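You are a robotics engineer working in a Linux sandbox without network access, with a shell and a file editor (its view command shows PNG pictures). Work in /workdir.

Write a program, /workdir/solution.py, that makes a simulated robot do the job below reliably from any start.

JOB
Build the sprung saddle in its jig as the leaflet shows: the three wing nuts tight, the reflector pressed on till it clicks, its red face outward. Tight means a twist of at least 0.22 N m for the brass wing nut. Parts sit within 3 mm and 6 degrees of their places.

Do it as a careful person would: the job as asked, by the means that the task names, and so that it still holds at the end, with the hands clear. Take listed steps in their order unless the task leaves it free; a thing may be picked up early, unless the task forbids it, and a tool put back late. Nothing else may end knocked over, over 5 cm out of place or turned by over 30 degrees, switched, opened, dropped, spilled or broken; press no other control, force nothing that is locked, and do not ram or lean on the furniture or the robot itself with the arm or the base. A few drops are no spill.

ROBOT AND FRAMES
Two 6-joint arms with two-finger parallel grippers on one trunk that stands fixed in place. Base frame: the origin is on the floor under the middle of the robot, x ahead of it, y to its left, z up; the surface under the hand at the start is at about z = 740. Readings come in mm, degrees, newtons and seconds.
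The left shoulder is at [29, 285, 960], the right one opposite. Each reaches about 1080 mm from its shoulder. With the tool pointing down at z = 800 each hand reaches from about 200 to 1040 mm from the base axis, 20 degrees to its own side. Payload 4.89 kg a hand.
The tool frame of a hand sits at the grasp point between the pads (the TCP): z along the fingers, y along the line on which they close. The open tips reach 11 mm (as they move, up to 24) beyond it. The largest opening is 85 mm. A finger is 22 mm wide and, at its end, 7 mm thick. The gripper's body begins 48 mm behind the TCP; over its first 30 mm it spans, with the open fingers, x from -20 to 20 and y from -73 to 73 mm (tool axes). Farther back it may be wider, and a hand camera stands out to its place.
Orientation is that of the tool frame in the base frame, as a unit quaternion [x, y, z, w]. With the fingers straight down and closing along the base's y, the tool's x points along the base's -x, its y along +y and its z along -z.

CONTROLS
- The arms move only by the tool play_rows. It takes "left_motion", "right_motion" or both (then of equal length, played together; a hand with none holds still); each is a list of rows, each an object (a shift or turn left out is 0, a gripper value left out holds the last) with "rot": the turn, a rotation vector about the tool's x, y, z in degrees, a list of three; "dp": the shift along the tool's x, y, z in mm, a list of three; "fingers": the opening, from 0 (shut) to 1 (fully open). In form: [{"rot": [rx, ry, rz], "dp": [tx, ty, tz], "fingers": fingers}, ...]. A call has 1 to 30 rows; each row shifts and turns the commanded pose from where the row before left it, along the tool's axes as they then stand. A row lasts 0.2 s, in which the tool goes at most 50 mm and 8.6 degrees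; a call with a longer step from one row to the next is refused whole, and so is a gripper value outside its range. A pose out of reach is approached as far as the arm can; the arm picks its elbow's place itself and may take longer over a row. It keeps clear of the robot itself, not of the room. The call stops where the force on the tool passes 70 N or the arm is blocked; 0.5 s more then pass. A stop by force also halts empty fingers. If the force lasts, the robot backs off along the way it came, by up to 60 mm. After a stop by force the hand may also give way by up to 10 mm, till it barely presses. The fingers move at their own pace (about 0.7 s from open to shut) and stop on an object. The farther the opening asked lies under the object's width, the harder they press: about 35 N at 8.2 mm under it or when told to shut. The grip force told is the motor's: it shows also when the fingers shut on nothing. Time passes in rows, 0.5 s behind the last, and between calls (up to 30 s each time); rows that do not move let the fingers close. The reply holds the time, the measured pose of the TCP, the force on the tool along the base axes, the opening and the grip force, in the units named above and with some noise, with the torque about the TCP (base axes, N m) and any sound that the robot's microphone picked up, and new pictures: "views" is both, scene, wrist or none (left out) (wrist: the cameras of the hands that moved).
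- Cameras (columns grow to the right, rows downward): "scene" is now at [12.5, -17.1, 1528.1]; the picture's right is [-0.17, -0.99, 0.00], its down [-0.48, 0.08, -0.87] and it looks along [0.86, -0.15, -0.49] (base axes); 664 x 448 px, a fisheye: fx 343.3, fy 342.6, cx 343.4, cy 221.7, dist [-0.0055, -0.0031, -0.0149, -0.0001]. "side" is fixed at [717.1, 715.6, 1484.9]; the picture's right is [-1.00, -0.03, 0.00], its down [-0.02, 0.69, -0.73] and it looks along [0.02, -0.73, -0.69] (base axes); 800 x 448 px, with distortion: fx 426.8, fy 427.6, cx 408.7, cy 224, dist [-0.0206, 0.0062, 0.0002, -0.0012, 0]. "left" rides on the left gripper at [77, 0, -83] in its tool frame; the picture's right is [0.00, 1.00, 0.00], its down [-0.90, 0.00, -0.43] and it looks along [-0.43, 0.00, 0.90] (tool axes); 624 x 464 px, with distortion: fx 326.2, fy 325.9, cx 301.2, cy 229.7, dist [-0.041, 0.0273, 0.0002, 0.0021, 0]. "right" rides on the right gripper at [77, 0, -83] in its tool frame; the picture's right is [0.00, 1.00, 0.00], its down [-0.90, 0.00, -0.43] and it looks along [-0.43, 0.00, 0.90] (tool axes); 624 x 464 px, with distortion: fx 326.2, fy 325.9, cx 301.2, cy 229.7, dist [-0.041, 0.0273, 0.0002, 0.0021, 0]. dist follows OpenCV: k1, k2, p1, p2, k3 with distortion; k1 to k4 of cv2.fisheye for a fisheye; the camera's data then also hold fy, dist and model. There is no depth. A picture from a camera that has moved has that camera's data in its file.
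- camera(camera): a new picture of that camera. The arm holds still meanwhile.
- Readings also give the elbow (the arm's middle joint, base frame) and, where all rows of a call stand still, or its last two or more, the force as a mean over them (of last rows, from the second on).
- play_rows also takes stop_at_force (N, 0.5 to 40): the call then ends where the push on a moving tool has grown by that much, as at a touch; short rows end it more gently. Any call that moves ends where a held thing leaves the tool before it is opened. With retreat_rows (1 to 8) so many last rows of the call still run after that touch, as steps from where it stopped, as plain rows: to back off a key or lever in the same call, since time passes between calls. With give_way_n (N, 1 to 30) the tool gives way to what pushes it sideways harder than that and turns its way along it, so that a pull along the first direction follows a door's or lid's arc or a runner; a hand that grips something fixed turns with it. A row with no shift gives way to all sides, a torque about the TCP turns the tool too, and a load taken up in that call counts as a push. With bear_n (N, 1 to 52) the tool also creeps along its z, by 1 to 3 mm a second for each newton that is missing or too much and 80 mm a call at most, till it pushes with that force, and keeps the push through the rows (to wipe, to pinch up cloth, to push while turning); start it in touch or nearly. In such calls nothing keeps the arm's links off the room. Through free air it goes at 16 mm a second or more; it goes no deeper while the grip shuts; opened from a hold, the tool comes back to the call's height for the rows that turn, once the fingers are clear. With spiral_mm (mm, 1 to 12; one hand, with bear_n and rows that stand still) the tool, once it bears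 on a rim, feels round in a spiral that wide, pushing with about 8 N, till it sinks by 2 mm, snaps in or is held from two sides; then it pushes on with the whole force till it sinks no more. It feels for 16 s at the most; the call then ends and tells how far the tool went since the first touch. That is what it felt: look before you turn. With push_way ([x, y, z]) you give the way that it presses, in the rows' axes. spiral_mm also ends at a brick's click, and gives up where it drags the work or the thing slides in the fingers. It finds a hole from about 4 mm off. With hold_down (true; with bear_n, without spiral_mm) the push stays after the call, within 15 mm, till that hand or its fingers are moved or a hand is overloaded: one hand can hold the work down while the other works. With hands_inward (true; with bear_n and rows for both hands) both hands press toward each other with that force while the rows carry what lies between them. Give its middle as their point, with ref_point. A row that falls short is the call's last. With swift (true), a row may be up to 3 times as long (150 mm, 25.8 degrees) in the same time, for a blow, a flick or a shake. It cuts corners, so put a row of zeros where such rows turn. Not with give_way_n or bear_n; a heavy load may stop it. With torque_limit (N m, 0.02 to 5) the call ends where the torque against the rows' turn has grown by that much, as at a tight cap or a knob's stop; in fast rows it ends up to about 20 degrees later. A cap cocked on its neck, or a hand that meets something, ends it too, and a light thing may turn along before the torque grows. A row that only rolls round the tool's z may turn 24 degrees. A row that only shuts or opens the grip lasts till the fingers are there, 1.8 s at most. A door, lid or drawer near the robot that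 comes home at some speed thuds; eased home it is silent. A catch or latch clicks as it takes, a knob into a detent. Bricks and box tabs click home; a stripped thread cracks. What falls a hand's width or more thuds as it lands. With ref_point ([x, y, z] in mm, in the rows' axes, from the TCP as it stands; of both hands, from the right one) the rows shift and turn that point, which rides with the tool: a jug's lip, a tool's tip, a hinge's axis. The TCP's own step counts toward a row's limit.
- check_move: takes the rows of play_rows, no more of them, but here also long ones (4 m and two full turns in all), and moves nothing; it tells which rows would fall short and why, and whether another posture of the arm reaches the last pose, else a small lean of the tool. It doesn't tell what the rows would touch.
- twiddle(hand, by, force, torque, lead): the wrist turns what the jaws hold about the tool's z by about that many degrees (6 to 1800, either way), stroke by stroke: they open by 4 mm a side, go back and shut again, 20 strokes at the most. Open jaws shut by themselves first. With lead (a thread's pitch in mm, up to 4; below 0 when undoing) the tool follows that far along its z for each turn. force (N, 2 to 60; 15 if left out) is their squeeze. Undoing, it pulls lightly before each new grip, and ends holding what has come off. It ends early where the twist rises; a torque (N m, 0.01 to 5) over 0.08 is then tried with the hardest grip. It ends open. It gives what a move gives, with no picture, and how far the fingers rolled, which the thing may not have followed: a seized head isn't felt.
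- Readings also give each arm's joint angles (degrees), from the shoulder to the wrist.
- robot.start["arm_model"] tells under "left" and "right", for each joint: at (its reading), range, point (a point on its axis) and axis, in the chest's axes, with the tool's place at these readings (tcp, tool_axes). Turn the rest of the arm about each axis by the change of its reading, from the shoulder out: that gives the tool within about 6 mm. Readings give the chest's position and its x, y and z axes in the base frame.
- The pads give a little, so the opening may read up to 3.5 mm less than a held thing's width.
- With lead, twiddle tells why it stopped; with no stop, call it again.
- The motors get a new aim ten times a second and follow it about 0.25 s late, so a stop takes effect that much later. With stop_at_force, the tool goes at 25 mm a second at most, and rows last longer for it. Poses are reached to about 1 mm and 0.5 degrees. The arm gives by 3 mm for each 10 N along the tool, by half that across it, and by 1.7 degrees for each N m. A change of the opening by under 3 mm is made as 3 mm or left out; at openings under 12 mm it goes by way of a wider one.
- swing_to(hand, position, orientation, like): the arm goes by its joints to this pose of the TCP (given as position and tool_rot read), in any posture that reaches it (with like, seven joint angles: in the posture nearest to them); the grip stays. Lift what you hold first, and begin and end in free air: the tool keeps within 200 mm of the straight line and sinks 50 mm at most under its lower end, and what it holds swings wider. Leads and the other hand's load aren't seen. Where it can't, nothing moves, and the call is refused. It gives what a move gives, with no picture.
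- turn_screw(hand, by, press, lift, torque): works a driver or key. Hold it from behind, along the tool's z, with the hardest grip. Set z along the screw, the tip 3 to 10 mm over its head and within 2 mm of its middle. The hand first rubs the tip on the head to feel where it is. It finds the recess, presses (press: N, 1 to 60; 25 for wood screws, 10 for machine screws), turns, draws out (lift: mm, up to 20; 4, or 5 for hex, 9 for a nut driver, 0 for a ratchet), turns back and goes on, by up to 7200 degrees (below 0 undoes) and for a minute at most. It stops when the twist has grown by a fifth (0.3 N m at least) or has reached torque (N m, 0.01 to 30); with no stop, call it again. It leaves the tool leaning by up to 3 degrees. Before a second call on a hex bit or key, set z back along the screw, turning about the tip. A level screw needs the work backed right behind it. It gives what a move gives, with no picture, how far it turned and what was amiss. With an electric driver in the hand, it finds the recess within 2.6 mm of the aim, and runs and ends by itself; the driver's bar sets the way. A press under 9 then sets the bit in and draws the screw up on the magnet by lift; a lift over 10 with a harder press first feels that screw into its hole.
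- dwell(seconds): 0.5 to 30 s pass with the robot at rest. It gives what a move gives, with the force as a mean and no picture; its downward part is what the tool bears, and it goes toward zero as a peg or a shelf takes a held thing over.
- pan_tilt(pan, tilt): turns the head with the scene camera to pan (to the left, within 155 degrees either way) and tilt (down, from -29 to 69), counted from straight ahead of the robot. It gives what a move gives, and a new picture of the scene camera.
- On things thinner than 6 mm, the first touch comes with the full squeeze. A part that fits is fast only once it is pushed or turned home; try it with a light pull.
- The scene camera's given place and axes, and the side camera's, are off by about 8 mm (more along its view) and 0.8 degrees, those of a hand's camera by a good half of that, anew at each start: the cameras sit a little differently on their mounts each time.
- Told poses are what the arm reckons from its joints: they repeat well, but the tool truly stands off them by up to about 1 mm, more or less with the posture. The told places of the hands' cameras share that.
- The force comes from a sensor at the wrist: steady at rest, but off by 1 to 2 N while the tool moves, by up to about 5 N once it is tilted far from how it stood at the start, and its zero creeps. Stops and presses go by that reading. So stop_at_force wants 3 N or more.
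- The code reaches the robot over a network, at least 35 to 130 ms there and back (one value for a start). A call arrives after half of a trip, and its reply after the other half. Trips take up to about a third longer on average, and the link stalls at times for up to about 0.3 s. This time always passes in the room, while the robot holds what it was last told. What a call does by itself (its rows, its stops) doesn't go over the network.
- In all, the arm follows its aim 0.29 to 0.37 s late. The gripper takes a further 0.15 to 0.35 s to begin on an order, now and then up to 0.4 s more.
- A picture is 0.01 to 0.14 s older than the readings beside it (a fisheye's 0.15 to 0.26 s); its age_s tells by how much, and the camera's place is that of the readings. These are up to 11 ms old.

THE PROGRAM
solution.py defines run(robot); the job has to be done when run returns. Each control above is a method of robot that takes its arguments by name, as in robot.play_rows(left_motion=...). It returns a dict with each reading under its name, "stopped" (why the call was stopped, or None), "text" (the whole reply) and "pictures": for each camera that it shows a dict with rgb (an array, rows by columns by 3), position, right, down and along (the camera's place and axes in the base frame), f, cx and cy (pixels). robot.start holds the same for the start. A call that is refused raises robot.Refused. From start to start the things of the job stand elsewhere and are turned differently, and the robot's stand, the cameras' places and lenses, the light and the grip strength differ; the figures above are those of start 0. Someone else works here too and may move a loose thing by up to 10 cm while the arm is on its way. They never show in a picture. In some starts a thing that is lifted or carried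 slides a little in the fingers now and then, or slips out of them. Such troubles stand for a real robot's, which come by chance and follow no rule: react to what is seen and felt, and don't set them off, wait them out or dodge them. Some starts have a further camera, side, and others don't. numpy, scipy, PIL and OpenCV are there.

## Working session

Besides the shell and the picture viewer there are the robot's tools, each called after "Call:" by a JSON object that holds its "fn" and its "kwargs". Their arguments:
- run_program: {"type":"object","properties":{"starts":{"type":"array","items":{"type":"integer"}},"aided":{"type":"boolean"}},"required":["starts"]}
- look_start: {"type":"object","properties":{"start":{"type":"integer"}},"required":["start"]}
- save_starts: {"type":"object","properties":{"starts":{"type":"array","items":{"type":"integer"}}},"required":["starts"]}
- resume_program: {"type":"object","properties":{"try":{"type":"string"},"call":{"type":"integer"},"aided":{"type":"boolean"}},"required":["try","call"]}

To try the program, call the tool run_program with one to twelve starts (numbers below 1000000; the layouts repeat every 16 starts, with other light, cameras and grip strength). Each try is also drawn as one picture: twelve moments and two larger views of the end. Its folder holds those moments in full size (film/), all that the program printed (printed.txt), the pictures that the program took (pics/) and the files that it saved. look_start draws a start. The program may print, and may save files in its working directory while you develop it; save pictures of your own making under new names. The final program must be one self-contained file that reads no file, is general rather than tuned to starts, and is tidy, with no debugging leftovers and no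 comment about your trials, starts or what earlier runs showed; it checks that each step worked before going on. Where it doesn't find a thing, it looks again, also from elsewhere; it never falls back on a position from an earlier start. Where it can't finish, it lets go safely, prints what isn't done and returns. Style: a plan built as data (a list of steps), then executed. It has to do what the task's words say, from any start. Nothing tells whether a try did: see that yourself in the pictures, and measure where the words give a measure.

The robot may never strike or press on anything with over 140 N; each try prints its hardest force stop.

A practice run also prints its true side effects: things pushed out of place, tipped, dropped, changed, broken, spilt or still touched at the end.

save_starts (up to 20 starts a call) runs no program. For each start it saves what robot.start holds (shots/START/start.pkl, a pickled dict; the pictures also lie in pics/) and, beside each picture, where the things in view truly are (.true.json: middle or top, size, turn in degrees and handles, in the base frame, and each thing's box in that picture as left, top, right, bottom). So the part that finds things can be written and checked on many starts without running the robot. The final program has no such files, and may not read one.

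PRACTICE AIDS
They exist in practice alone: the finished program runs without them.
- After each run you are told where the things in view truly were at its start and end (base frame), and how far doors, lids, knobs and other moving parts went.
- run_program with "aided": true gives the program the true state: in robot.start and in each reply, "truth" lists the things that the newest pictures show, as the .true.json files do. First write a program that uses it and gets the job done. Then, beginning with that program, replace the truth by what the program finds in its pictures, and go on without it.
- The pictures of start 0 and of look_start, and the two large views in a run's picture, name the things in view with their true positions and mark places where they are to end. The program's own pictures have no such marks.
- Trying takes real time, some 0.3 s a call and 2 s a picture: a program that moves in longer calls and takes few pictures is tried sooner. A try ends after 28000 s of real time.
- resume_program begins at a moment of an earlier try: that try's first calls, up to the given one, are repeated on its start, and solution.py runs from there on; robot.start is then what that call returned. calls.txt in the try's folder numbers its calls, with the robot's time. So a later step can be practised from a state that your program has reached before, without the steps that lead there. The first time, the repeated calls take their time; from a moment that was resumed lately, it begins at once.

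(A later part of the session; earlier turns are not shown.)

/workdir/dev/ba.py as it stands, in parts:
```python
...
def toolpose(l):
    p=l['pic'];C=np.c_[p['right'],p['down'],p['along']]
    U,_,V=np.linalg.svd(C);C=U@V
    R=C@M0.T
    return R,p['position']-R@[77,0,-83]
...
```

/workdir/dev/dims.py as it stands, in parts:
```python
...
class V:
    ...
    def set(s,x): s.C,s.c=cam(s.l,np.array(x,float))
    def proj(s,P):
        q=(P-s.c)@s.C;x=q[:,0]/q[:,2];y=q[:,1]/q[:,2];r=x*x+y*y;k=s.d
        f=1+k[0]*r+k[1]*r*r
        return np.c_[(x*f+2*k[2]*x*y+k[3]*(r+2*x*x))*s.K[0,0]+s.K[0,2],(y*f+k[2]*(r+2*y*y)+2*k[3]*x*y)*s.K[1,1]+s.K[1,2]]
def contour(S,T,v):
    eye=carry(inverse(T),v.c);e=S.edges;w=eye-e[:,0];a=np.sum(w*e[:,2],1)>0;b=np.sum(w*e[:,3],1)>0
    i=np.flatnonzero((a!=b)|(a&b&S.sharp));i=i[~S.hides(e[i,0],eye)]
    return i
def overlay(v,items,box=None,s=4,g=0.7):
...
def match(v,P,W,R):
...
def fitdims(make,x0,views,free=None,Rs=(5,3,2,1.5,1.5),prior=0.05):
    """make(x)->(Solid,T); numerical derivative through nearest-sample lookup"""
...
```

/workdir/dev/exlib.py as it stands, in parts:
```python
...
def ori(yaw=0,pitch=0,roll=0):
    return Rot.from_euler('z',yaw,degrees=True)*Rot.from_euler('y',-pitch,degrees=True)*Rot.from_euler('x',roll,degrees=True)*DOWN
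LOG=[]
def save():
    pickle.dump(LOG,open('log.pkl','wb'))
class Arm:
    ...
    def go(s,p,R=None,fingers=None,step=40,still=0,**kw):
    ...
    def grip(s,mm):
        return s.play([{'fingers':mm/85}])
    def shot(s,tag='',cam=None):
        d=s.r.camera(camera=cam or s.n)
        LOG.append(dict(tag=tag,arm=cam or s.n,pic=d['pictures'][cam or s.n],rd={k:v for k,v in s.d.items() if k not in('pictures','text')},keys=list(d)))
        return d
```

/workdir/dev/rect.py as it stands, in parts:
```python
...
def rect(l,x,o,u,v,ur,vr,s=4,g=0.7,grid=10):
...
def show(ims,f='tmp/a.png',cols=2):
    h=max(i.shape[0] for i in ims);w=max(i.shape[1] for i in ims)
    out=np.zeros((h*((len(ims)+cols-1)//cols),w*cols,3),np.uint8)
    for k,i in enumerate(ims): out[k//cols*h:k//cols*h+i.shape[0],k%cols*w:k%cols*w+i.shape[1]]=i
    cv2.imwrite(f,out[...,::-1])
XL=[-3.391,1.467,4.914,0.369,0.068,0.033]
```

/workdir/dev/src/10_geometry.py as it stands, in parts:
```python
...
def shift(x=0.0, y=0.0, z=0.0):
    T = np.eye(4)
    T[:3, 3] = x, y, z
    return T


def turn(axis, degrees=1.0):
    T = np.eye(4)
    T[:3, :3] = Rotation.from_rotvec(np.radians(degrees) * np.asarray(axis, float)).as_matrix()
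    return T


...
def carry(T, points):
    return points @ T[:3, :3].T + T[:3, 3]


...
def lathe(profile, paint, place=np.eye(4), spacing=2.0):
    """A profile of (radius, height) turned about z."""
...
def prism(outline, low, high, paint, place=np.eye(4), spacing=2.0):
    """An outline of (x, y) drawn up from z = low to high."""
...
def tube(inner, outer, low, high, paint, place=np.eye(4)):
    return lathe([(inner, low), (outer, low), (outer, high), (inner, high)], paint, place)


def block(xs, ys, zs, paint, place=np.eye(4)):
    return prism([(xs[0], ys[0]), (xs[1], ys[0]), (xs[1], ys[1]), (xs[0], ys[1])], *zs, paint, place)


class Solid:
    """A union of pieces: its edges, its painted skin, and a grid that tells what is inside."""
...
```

View /workdir/tmp/a.png

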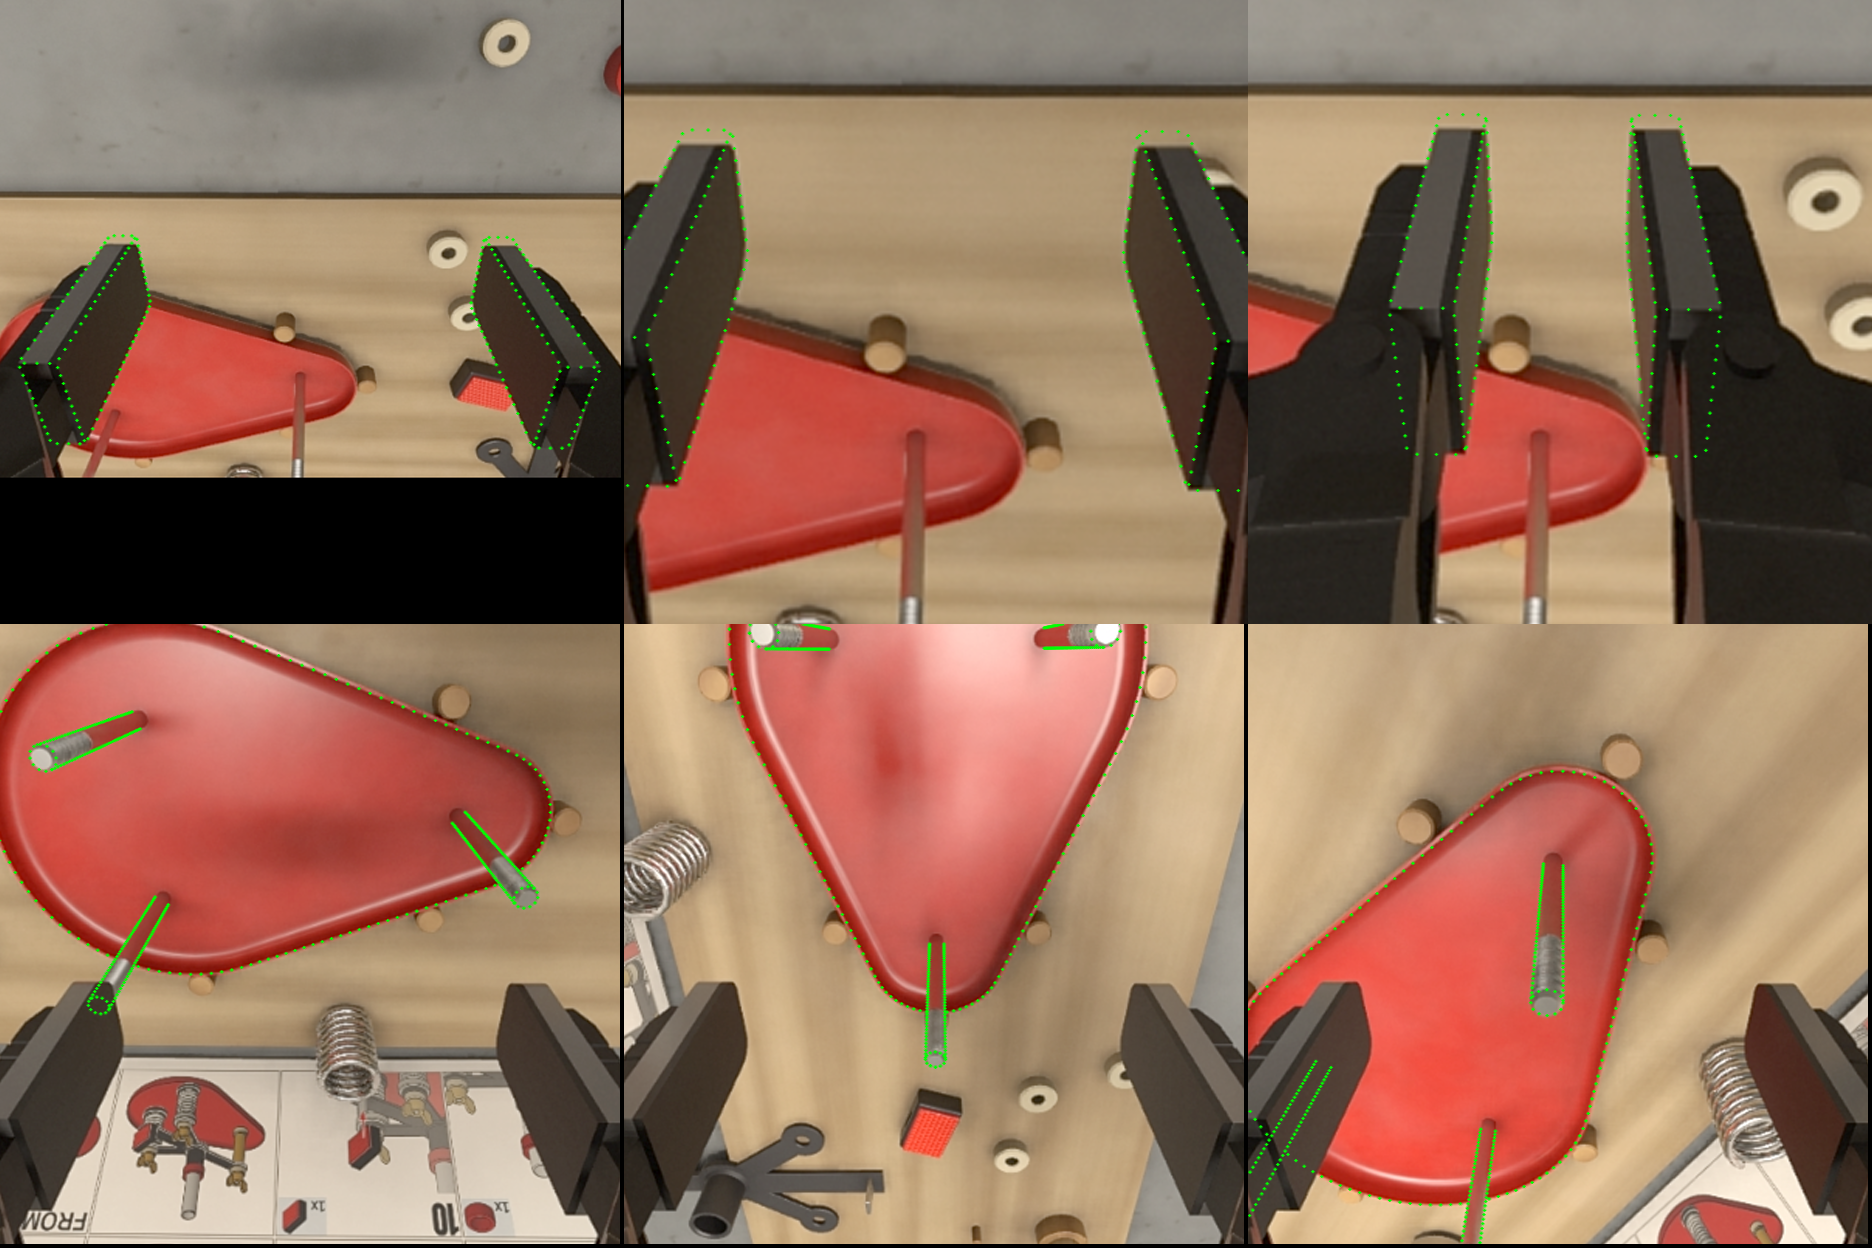

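```bash
cd /workdir; cat dev/exlib.py - > solution.py <<'E'
import time
def around(A,c,h,tag,yaws,pitch=0,side=0):
    for y in yaws:
        R=ori(y,pitch)
        A.go(np.array(c)-R.apply([side,0,h]),R,still=2); A.shot(tag)
def run(robot):
    t0=time.time()
    L=Arm(robot,'left'); R=Arm(robot,'right')
    R.go((560,-300,950),ori())
    for w in (85,50,15):
        R.grip(w); R.shot('fing')
    R.grip(85)
    L.go((560,200,950),ori())
    for w in (85,50,15):
        L.grip(w); L.shot('fing')
    L.grip(85)
    # right camera looks level at the left gripper
    R.go((560,-250,950),ori(90,60)); R.go((560,-120,1010),ori(90,64.5),still=2)
    L.go((560,60,900),ori(),still=2); R.shot('grip'); LOG[-1]['other']=(L.p,L.R.as_matrix(),85)
    L.go((560,60,900),ori(-90),still=2)
    for w in (85,50,20):
        L.grip(w); R.shot('grip'); LOG[-1]['other']=(L.p,L.R.as_matrix(),w)
    L.go((560,250,950),ori(),fingers=1)
    R.go((560,-250,950),ori(90,20)); R.go((650,-300,950),ori())
    print('t',time.time()-t0)
    for c,tag in [((715,-268,755),'seat'),((795,-278,760),'nut'),((884,-330,755),'cup'),((905,-445,756),'spring')]:
        R.go((c[0],c[1],900),ori())
        around(R,c,40,tag,[0,54,-36] if tag=='nut' else [0,70])
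        around(R,c,60,tag,[0],25,-20)
        around(R,c,60,tag,[54,-36] if tag=='nut' else [0],-20 if tag in('nut','seat') else 10)
        R.go((c[0],c[1],900),ori())
    for c,tag in [((713,183,754),'buffer'),((601,276,747),'collar'),((840,222,755),'refl')]:
        L.go((c[0],c[1],900),ori())
        around(L,c,40,tag,[0,-80,80,150] if tag=='refl' else [0,70])
        if tag=='refl': L.go(L.p,ori(70))
        around(L,c,60,tag,[0],25,-20)
        L.go((c[0],c[1],900),ori())
    # pick the reflector and show it
    L.go((840,222,830),ori(-12),fingers=60/85,still=2); L.shot('reflpick')
    L.go((840,222,774),fingers=60/85,stop_at_force=5); d=L.grip(0); print(d['text']); L.shot('reflheld')
    L.go((840,222,900)); L.go((560,100,930),ori(0),still=2); L.shot('reflheld')
    R.go((560,-250,950),ori(90,20)); R.go((560,-60,990),ori(90,64.5),still=2)
    for y in (-90,0,90):
        L.go((560,40,930),ori(y),still=2); R.shot('reflshow'); LOG[-1]['other']=(L.p,L.R.as_matrix(),L.d['left_width'])
    L.go((560,100,930),ori(0)); L.go((560,300,900),ori(0)); L.go((500,300,765),stop_at_force=5); L.grip(70); L.go((500,300,900))
    R.go((560,-250,950),ori(90,20)); R.go((650,-300,950),ori())
    # pick a cup and show it
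    R.go((884,-330,830),ori(),fingers=55/85); R.go((884,-330,774),stop_at_force=5); d=R.grip(0); print(d['right_width'],d['right_grip_force']); R.shot('cupheld')
    R.go((884,-330,900)); R.go((560,-40,930),still=2)
    L.go((560,250,950),ori(-90,20)); L.go((560,70,990),ori(-90,64.5),still=2)
    for y,p in ((90,0),(90,30)):
        R.go((560,-40,930),ori(y,p),still=2); L.shot('cupshow'); LOG[-1]['other']=(R.p,R.R.as_matrix(),R.d['right_width'])
    print('t',time.time()-t0,len(LOG))
    save()
E
```

```text
(no output)
```

Call:
{"fn": "run_program", "kwargs": {"starts": [0], "aided": true}}

```text
start 0: the program ran to its end; ended at 211 s after 138 calls; force stops 0; side effects: saddle cup is still touched; picture: runs/005_start0/film.png
truly, at the start (base frame, mm): rubber spring seat middle [684.0, -394.0, 755.0], turned 118.0 degrees; coil spring middle [961.0, 39.0, 773.0], turned -87.0 degrees; spring cup middle [900.0, -181.0, 755.0], turned -42.0 degrees; rubber spring seat middle [715.0, -268.0, 755.0], turned 57.0 degrees; coil spring middle [905.0, -445.0, 756.0], turned -6.0 degrees; spring cup middle [884.0, -330.0, 755.0], turned 50.0 degrees; cream rubber buffer middle [713.0, 183.0, 754.0], turned -124.0 degrees; cream rubber buffer middle [587.0, 199.0, 745.0], turned 24.0 degrees; cream rubber buffer middle [766.0, 204.0, 754.0], turned 77.0 degrees; cream rubber buffer middle [779.0, 263.0, 754.0], turned -100.0 degrees; brass nose spacer middle [791.0, 398.0, 776.0], turned -102.0 degrees; black saddle frame middle [977.0, 299.0, 766.0], turned -179.0 degrees; seat post middle [735.0, 355.0, 801.0], turned -90.0 degrees; red post collar middle [601.0, 276.0, 747.0], turned 140.0 degrees; brass wing nut middle [681.0, -209.0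, 760.0], turned -21.0 degrees; brass wing nut middle [795.0, -278.0, 760.0], turned -126.0 degrees
truly, at the end (base frame, mm): rubber spring seat middle [684.0, -394.0, 755.0], turned 118.0 degrees; coil spring middle [961.0, 39.0, 773.0], turned -87.0 degrees; spring cup middle [900.0, -181.0, 755.0], turned -42.0 degrees; rubber spring seat middle [715.0, -268.0, 755.0], turned 57.0 degrees; coil spring middle [905.0, -445.0, 756.0], turned -6.0 degrees; spring cup middle [560.0, -30.0, 914.0], turned 144.0 degrees; cream rubber buffer middle [713.0, 183.0, 754.0], turned -124.0 degrees; cream rubber buffer middle [587.0, 199.0, 745.0], turned 24.0 degrees; cream rubber buffer middle [766.0, 204.0, 754.0], turned 77.0 degrees; cream rubber buffer middle [779.0, 263.0, 754.0], turned -100.0 degrees; brass nose spacer middle [791.0, 398.0, 776.0], turned -102.0 degrees; black saddle frame middle [977.0, 299.0, 766.0], turned -179.0 degrees; seat post middle [735.0, 355.0, 801.0], turned -90.0 degrees; red post collar middle [601.0, 276.0, 747.0], turned 140.0 degrees; brass wing nut middle [681.0, -209.0, 760.0], turned -21.0 degrees; brass wing nut middle [795.0, -278.0, 760.0], turned -126.0 degrees
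t 51.896920919418335
left [840. 222. 900.] -> [838.9 221.5 898. ] None
time_s: 148.3
left_position: [839.9, 221.9, 774.0]
left_tool_rot: [0.107, 0.994, 0.003, -0.003]
left_wrist_force: [-0.3, 0.2, 0.4]
left_mean force: [-0.3, 0.27, 0.47]
left_ft_torque: [-0.03, -0.02, 0.01]
left_width: 43.9
left_grip_force: 34.9
left_joint angles: [4.8, 55.3, 0.0, 62.8, 117.8, 90.4, -7.5]
left_elbow: [407.8, 384.0, 1201.9]
right_position: [904.7, -445.0, 900.3]
right_tool_rot: [-0.001, 1.0, -0.001, 0.0]
right_wrist_force: [0.9, -0.8, 0.2]
right_mean force: [0.94, -0.81, 0.06]
right_ft_torque: [0.13, 0.12, 0.0]
right_width: 85.2
right_grip_force: 0.0
right_joint angles: [-10.8, 54.8, 0.0, 44.5, 99.3, 90.1, -10.9]
right_elbow: [402.0, -477.9, 1205.0]
left joints allow a turn about the tool's z of: [160.0, -180.0]
chest position: [0.2, -0.0, 960.0]
chest axes: [[1.0, 0.0, 0.0], [0.0, 1.0, 0.0], [0.0, 0.0, 1.0]]
head pan, tilt: [-9.8, 29.0]
right [ 560. -250.  950.] -> [ 561.5 -248.2  951.5] None
37.2 34.8
right [560. -40. 930.] -> [560.5 -40.4 933.1] None
t 359.3780517578125 48
```

```bash
cd /workdir; python3 - <<'E'
import pickle,numpy as np
from PIL import Image
L=pickle.load(open('runs/005_start0/log.pkl','rb'))
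print([(i,l['tag']) for i,l in enumerate(L)])
sel=[l for l in L if l['tag'] in('grip','reflshow','cupshow')]
im=Image.new('RGB',(624*3,464*3))
for i,l in enumerate(sel):
    a=(255*(l['pic']['rgb']/255)**0.55).astype(np.uint8)
    im.paste(Image.fromarray(a).rotate(180),((i%3)*624,(i//3)*464))
im.save('tmp/a.png')
E
```

```text
[(0, 'fing'), (1, 'fing'), (2, 'fing'), (3, 'fing'), (4, 'fing'), (5, 'fing'), (6, 'grip'), (7, 'grip'), (8, 'grip'), (9, 'grip'), (10, 'seat'), (11, 'seat'), (12, 'seat'), (13, 'seat'), (14, 'nut'), (15, 'nut'), (16, 'nut'), (17, 'nut'), (18, 'nut'), (19, 'nut'), (20, 'cup'), (21, 'cup'), (22, 'cup'), (23, 'cup'), (24, 'spring'), (25, 'spring'), (26, 'spring'), (27, 'spring'), (28, 'buffer'), (29, 'buffer'), (30, 'buffer'), (31, 'collar'), (32, 'collar'), (33, 'collar'), (34, 'refl'), (35, 'refl'), (36, 'refl'), (37, 'refl'), (38, 'refl'), (39, 'reflpick'), (40, 'reflheld'), (41, 'reflheld'), (42, 'reflshow'), (43, 'reflshow'), (44, 'reflshow'), (45, 'cupheld'), (46, 'cupshow'), (47, 'cupshow')]
```

View /workdir/tmp/a.png

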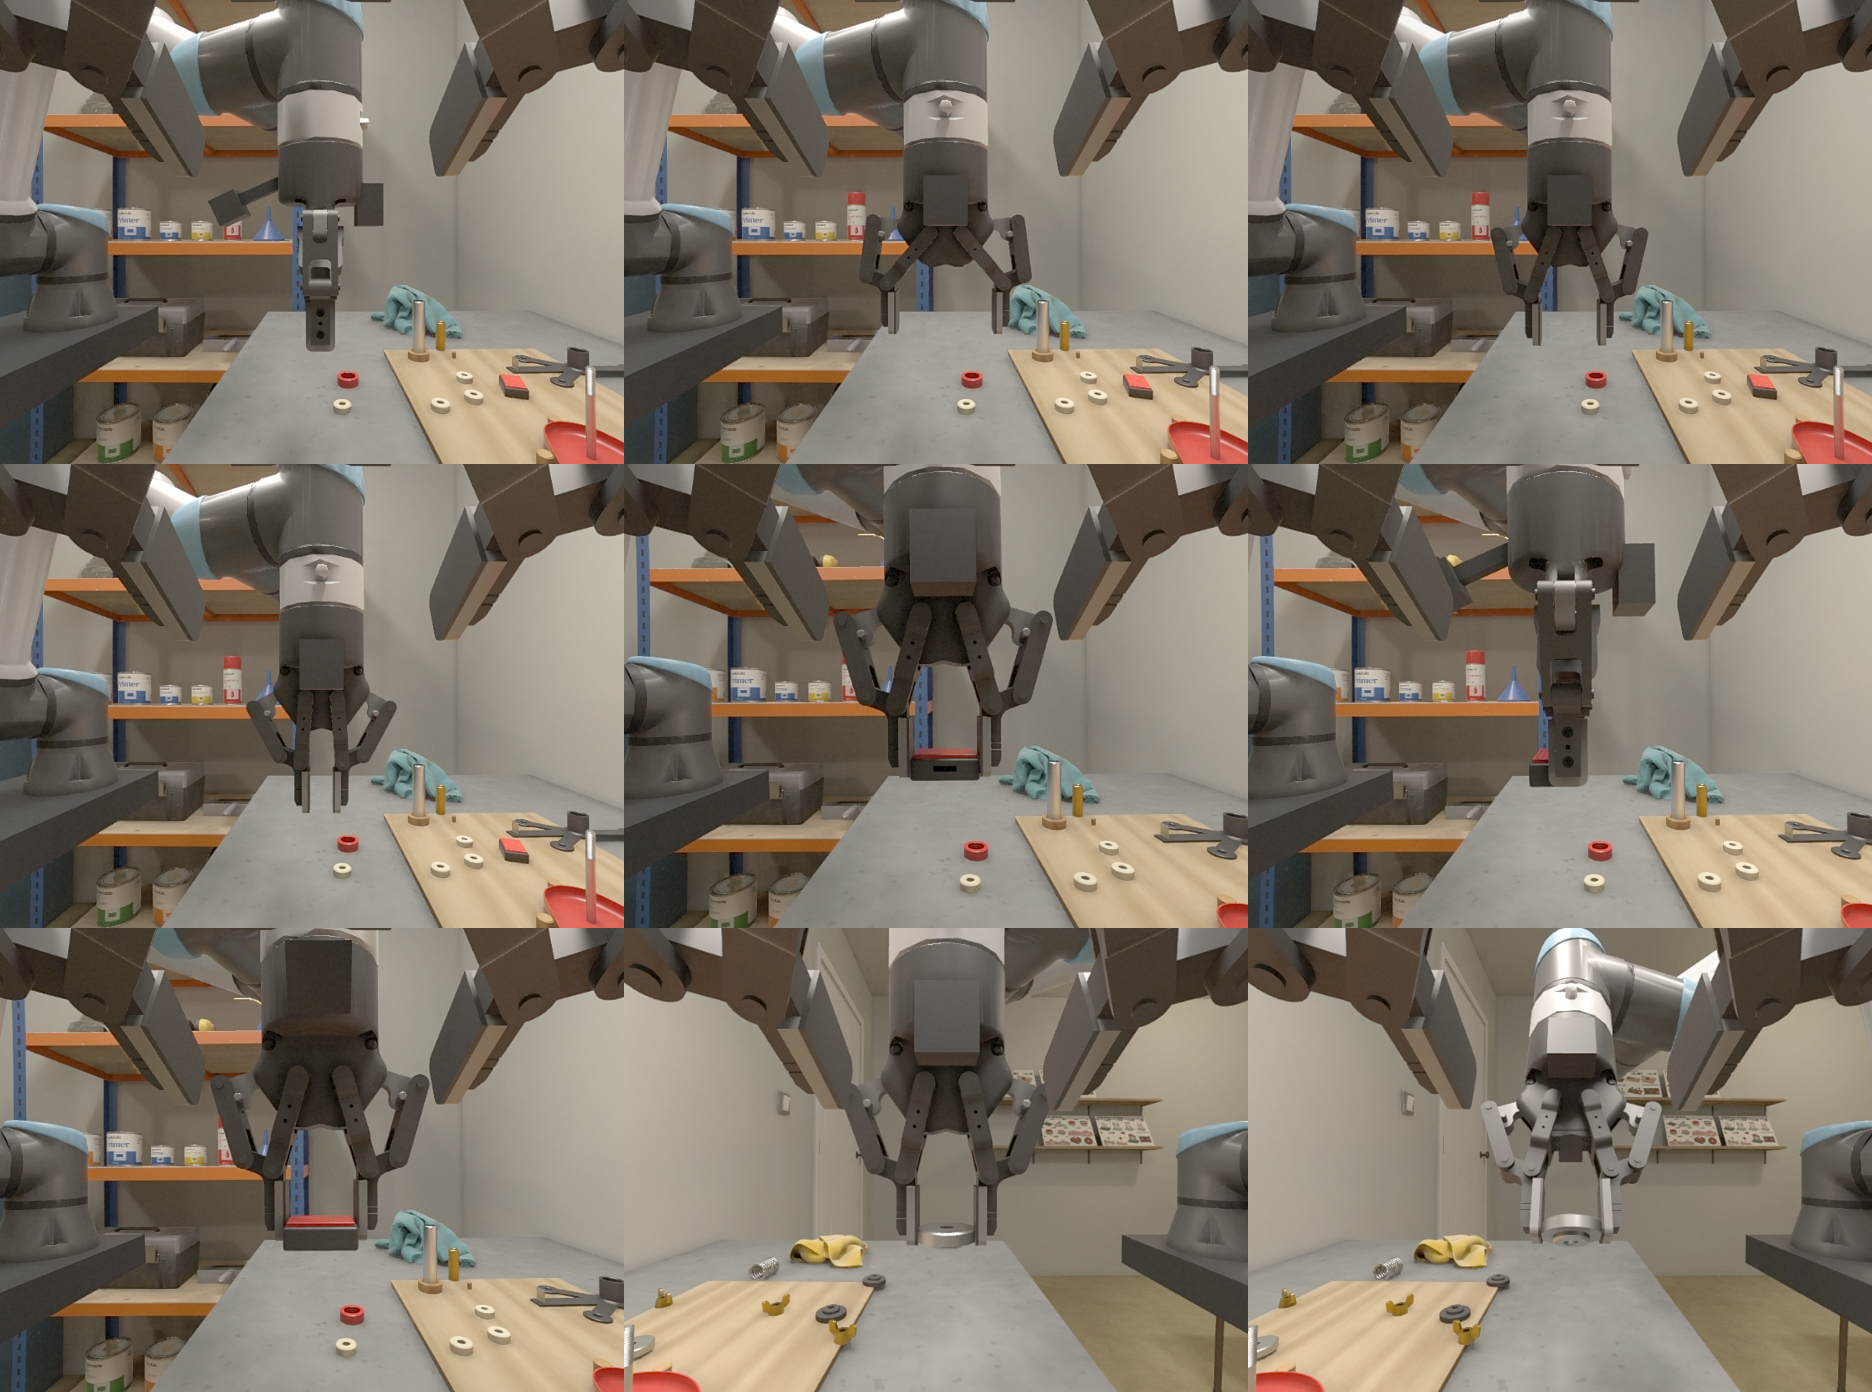

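```bash
cd /workdir; cat >> dev/dims.py <<'E'
def tip_of(w): return -32.7+np.sqrt(57.15**2-(w/2-5.6)**2)
def padsolid(w):
    t=tip_of(w);h=w/2+0.05;r=3.0
    o=[(-11,t-37.5),(11,t-37.5),(11,t-r),(11-0.3*r,t-0.3*r),(11-r,t),(r-11,t),(0.3*r-11,t-0.3*r),(-11,t-r)]
    return Solid(*[prism(o,*sorted((s*h,s*(h+6.6))),0,turn(X,90)) for s in(1,-1)],cell=1)
def toolT(l):
    R,t=toolpose(l);T=np.eye(4);T[:3,:3]=R;T[:3,3]=t;return T
def mountfit(ls,x):
    vs=[V(l,x) for l in ls];x=np.array(x,float);Ss=[padsolid(l['rd'][l['arm']+'_width']) for l in ls]
    for R in (20,14,9,6,4,3,2,1.5,1.5):
        A=[];B=[];W=[]
        for v,S in zip(vs,Ss):
            v.set(x);T=toolT(v.l);i=contour(S,T,v);e=S.edges[i];P=carry(T,e[:,0])
            q,n,w=match(v,P,e[:,1]@T[:3,:3].T,R);u=v.proj(P);J=[]
            for k in range(6):
                v.set(x+0.01*np.eye(6)[k]);J.append(np.sum((v.proj(P)-u)*n,1)*100)
            A.append(np.array(J).T);B.append(np.sum((q-u)*n,1));W.append(w)
        A,B,W=map(np.concatenate,(A,B,W));dx=np.zeros(6)
        for _ in range(8):
            w=W/(1+((B-A@dx)/(R/3))**2);H=A.T@(A*w[:,None])+np.diag([.01]*3+[R*R]*3);dx=np.linalg.solve(H,A.T@(B*w))
        x+=dx
    print(x,np.median(np.abs(B[W>.3])),np.sqrt(np.diag(np.linalg.inv(H)))*0.2)
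    return x
E
python3 - <<'E'
import sys; sys.path.insert(0,'dev')
from dims import *
L=pickle.load(open('runs/005_start0/log.pkl','rb'))
print(XL);xl=mountfit(L[3:6],np.zeros(6));xr=mountfit(L[0:3],np.zeros(6))
mountfit(L[3:4],np.zeros(6));mountfit(L[0:1],np.zeros(6))
ims=[]
for k in (6,7,8,9):
    p,R,w=L[k]['other'];u=R[:,0] if k==6 else R[:,1]
    ims.append(rect(L[k],xr,p,u,-R[:,2],(-110,90) if k==6 else (-90,90),(-30,170),s=2.4,g=0.5))
for k in (42,46):
    p,R,w=L[k]['other']
    ims.append(rect(L[k],xr if k==42 else xl,p+R[:,0]*(-9 if k==42 else 0),R[:,1],-R[:,2],(-30,30),(-35,5),s=8,g=0.45,grid=5))
show(ims,cols=3)
E
```

```text
[-3.391, 1.467, 4.914, 0.369, 0.068, 0.033]
[-3.644  1.242  4.745  0.298  0.211  0.014] 0.17630562319811577 [0.042 0.035 0.043 0.014 0.035 0.015]
[ 0.168 -2.189 -2.955 -0.191  0.241  0.012] 0.14616002766807465 [0.054 0.041 0.051 0.015 0.039 0.017]
[-3.558  1.111  4.877  0.284  0.098 -0.05 ] 0.13235674070837136 [0.051 0.083 0.055 0.026 0.044 0.032]
[ 0.402 -2.316 -2.62  -0.227 -0.006 -0.028] 0.0794732085606818 [0.066 0.091 0.067 0.028 0.051 0.034]
```

View /workdir/tmp/a.png

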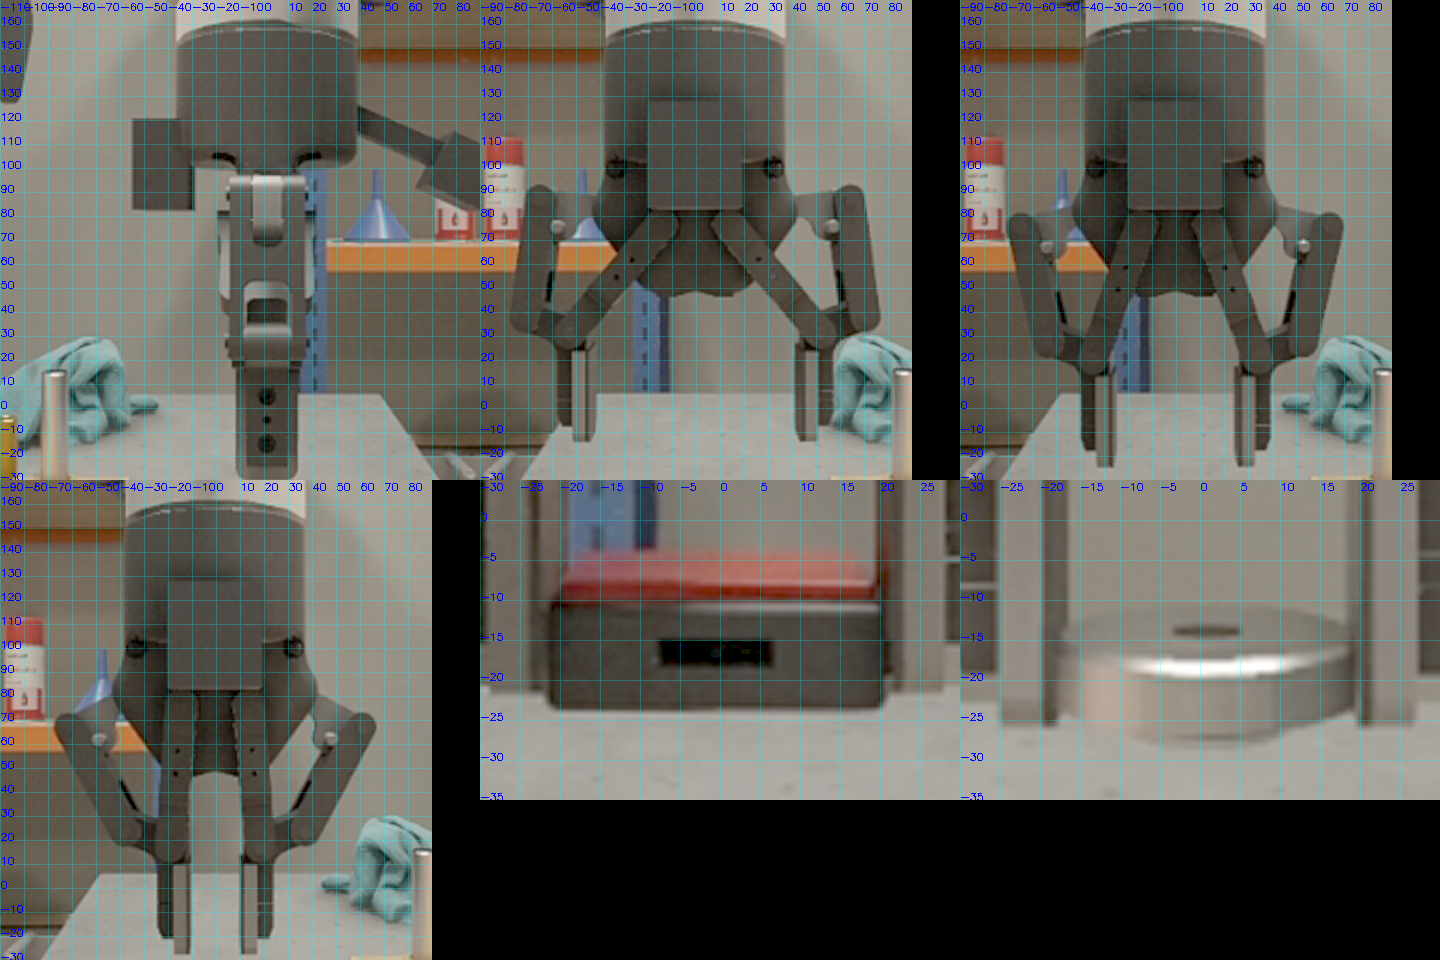

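```bash
cd /workdir; python3 - <<'E'
import sys; sys.path.insert(0,'dev')
from dims import *
L=pickle.load(open('runs/005_start0/log.pkl','rb'));L0=pickle.load(open('runs/004_start0/log.pkl','rb'))
XR=[0.4,-2.3,-2.62,-0.22,0,0]
def vs(tag): return [V(l,XL if l['arm']=='left' else XR) for l in L+L0 if l['tag']==tag]
ims=[]
def do(make,x,tag,fixed=(),n=(0,),Rs=(5,3,2,1.5,1.5)):
    v=vs(tag);print(tag,end=' ');x=fitdims(make,x,v,free=[k for k in x if k not in fixed],Rs=Rs)
    for k in n: ims.append(overlay(v[k],[make(**x)],g=0.6))
def ring(x,y,z,r,R,h,c): return Solid(lathe([(r,0),(R-c,0),(R,c),(R,h-c),(R-c,h),(r,h)],0,spacing=1.5)),shift(x,y,z)
def plain(x,y,z,r,R,h): return Solid(tube(r,R,0,h,0)),shift(x,y,z)
do(plain,dict(x=713,y=183,z=749,r=4.5,R=12,h=10),'buffer')
do(plain,dict(x=601,y=276,z=740,r=11.5,R=17,h=14),'collar')
do(plain,dict(x=791,y=398,z=749,r=4.5,R=9,h=54),'spacer')
do(plain,dict(x=735,y=355,z=749,r=9.5,R=11,h=105),'post',fixed=('z',))
def seat(x,y,z,r,R,h,b,h1): return Solid(lathe([(r,0),(R,0),(R,h1),(b,h1),(b,h),(r,h)],0)),shift(x,y,z)
do(seat,dict(x=715,y=-268,z=749,r=4.5,R=20,h=13,b=11,h1=8),'seat',n=(0,3))
def cup(x,y,z,r,R,h,h1): return Solid(lathe([(r,0),(11,0),(11,h1),(R,h1),(R,h),(r,h)],0)),shift(x,y,z)
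do(cup,dict(x=884,y=-330,z=749,r=4.5,R=19,h=12,h1=5),'cup',fixed=('z',),n=(0,3))
def nut(x,y,z,yaw,r,R,R2,h,t,a,b,c,d,e,f,g):
    w=[(7,a),(b,c),(19,d),(e,22),(f,22),(7,g)]
    return Solid(lathe([(r,0),(R,0),(R2,h),(r,h)],0,spacing=1.5),*[prism(w,-t,t,0,turn(Z,s)@turn(X,90),spacing=1.5) for s in(0,180)]),shift(x,y,z)@turn(Z,yaw)
do(nut,dict(x=795,y=-278,z=749,yaw=54,r=4,R=9.5,R2=8,h=13,t=1.8,a=3,b=17,c=12,d=19,e=17,f=12,g=14),'nut',n=(1,2,4,5))
def refl(x,y,z,yaw,a,b,h,c,d,e): return Solid(block((-a,a),(-b,b),(0,h),0),block((-c,c),(-d,d),(h,e),1)),shift(x,y,z)@turn(Z,yaw)
do(refl,dict(x=835,y=222,z=749,yaw=78,a=22,b=15,h=13,c=20.5,d=13.5,e=14.5),'refl',n=(0,3,4),Rs=(10,7,5,3,2,1.5))
ims.append(rect(L[16],XR,(795,-278,749),(np.cos(.9425),np.sin(.9425),0),(0,0,1),(-23,23),(-12,30),s=10,grid=5))
show(ims,cols=4)
E
```

```text
buffer {'x': 712.27, 'y': 182.49, 'z': 749.96, 'r': 4.55, 'R': 11.95, 'h': 8.07} med 0.38 0.89
collar {'x': 599.97, 'y': 275.27, 'z': 740.92, 'r': 11.45, 'R': 16.91, 'h': 12.26} med 0.24 0.97
spacer {'x': 790.16, 'y': 397.52, 'z': 750.24, 'r': 4.61, 'R': 8.86, 'h': 52.84} med 0.25 0.96
post {'x': 737.09, 'y': 354.68, 'z': 749.0, 'r': 9.87, 'R': 11.37, 'h': 100.72} med 0.16 0.85
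seat {'x': 714.38, 'y': -267.16, 'z': 750.22, 'r': 4.53, 'R': 19.97, 'h': 11.48, 'b': 11.63, 'h1': 6.91} med 0.25 0.91
cup {'x': 883.5, 'y': -329.31, 'z': 749.0, 'r': 3.94, 'R': 18.9, 'h': 11.54, 'h1': 4.5} med 0.26 0.88
nut {'x': 794.56, 'y': -277.19, 'z': 748.84, 'yaw': 54.49, 'r': 4.27, 'R': 9.85, 'R2': 8.02, 'h': 12.65, 't': 1.77, 'a': 2.51, 'b': 17.68, 'c': 8.8, 'd': 19.61, 'e': 17.09, 'f': 11.43, 'g': 11.28} med 0.31 0.85
refl {'x': 832.87, 'y': 224.48, 'z': 749.12, 'yaw': 71.98, 'a': 22.2, 'b': 14.26, 'h': 13.2, 'c': 18.9, 'd': 12.93, 'e': 15.73} med 0.53 0.62
```

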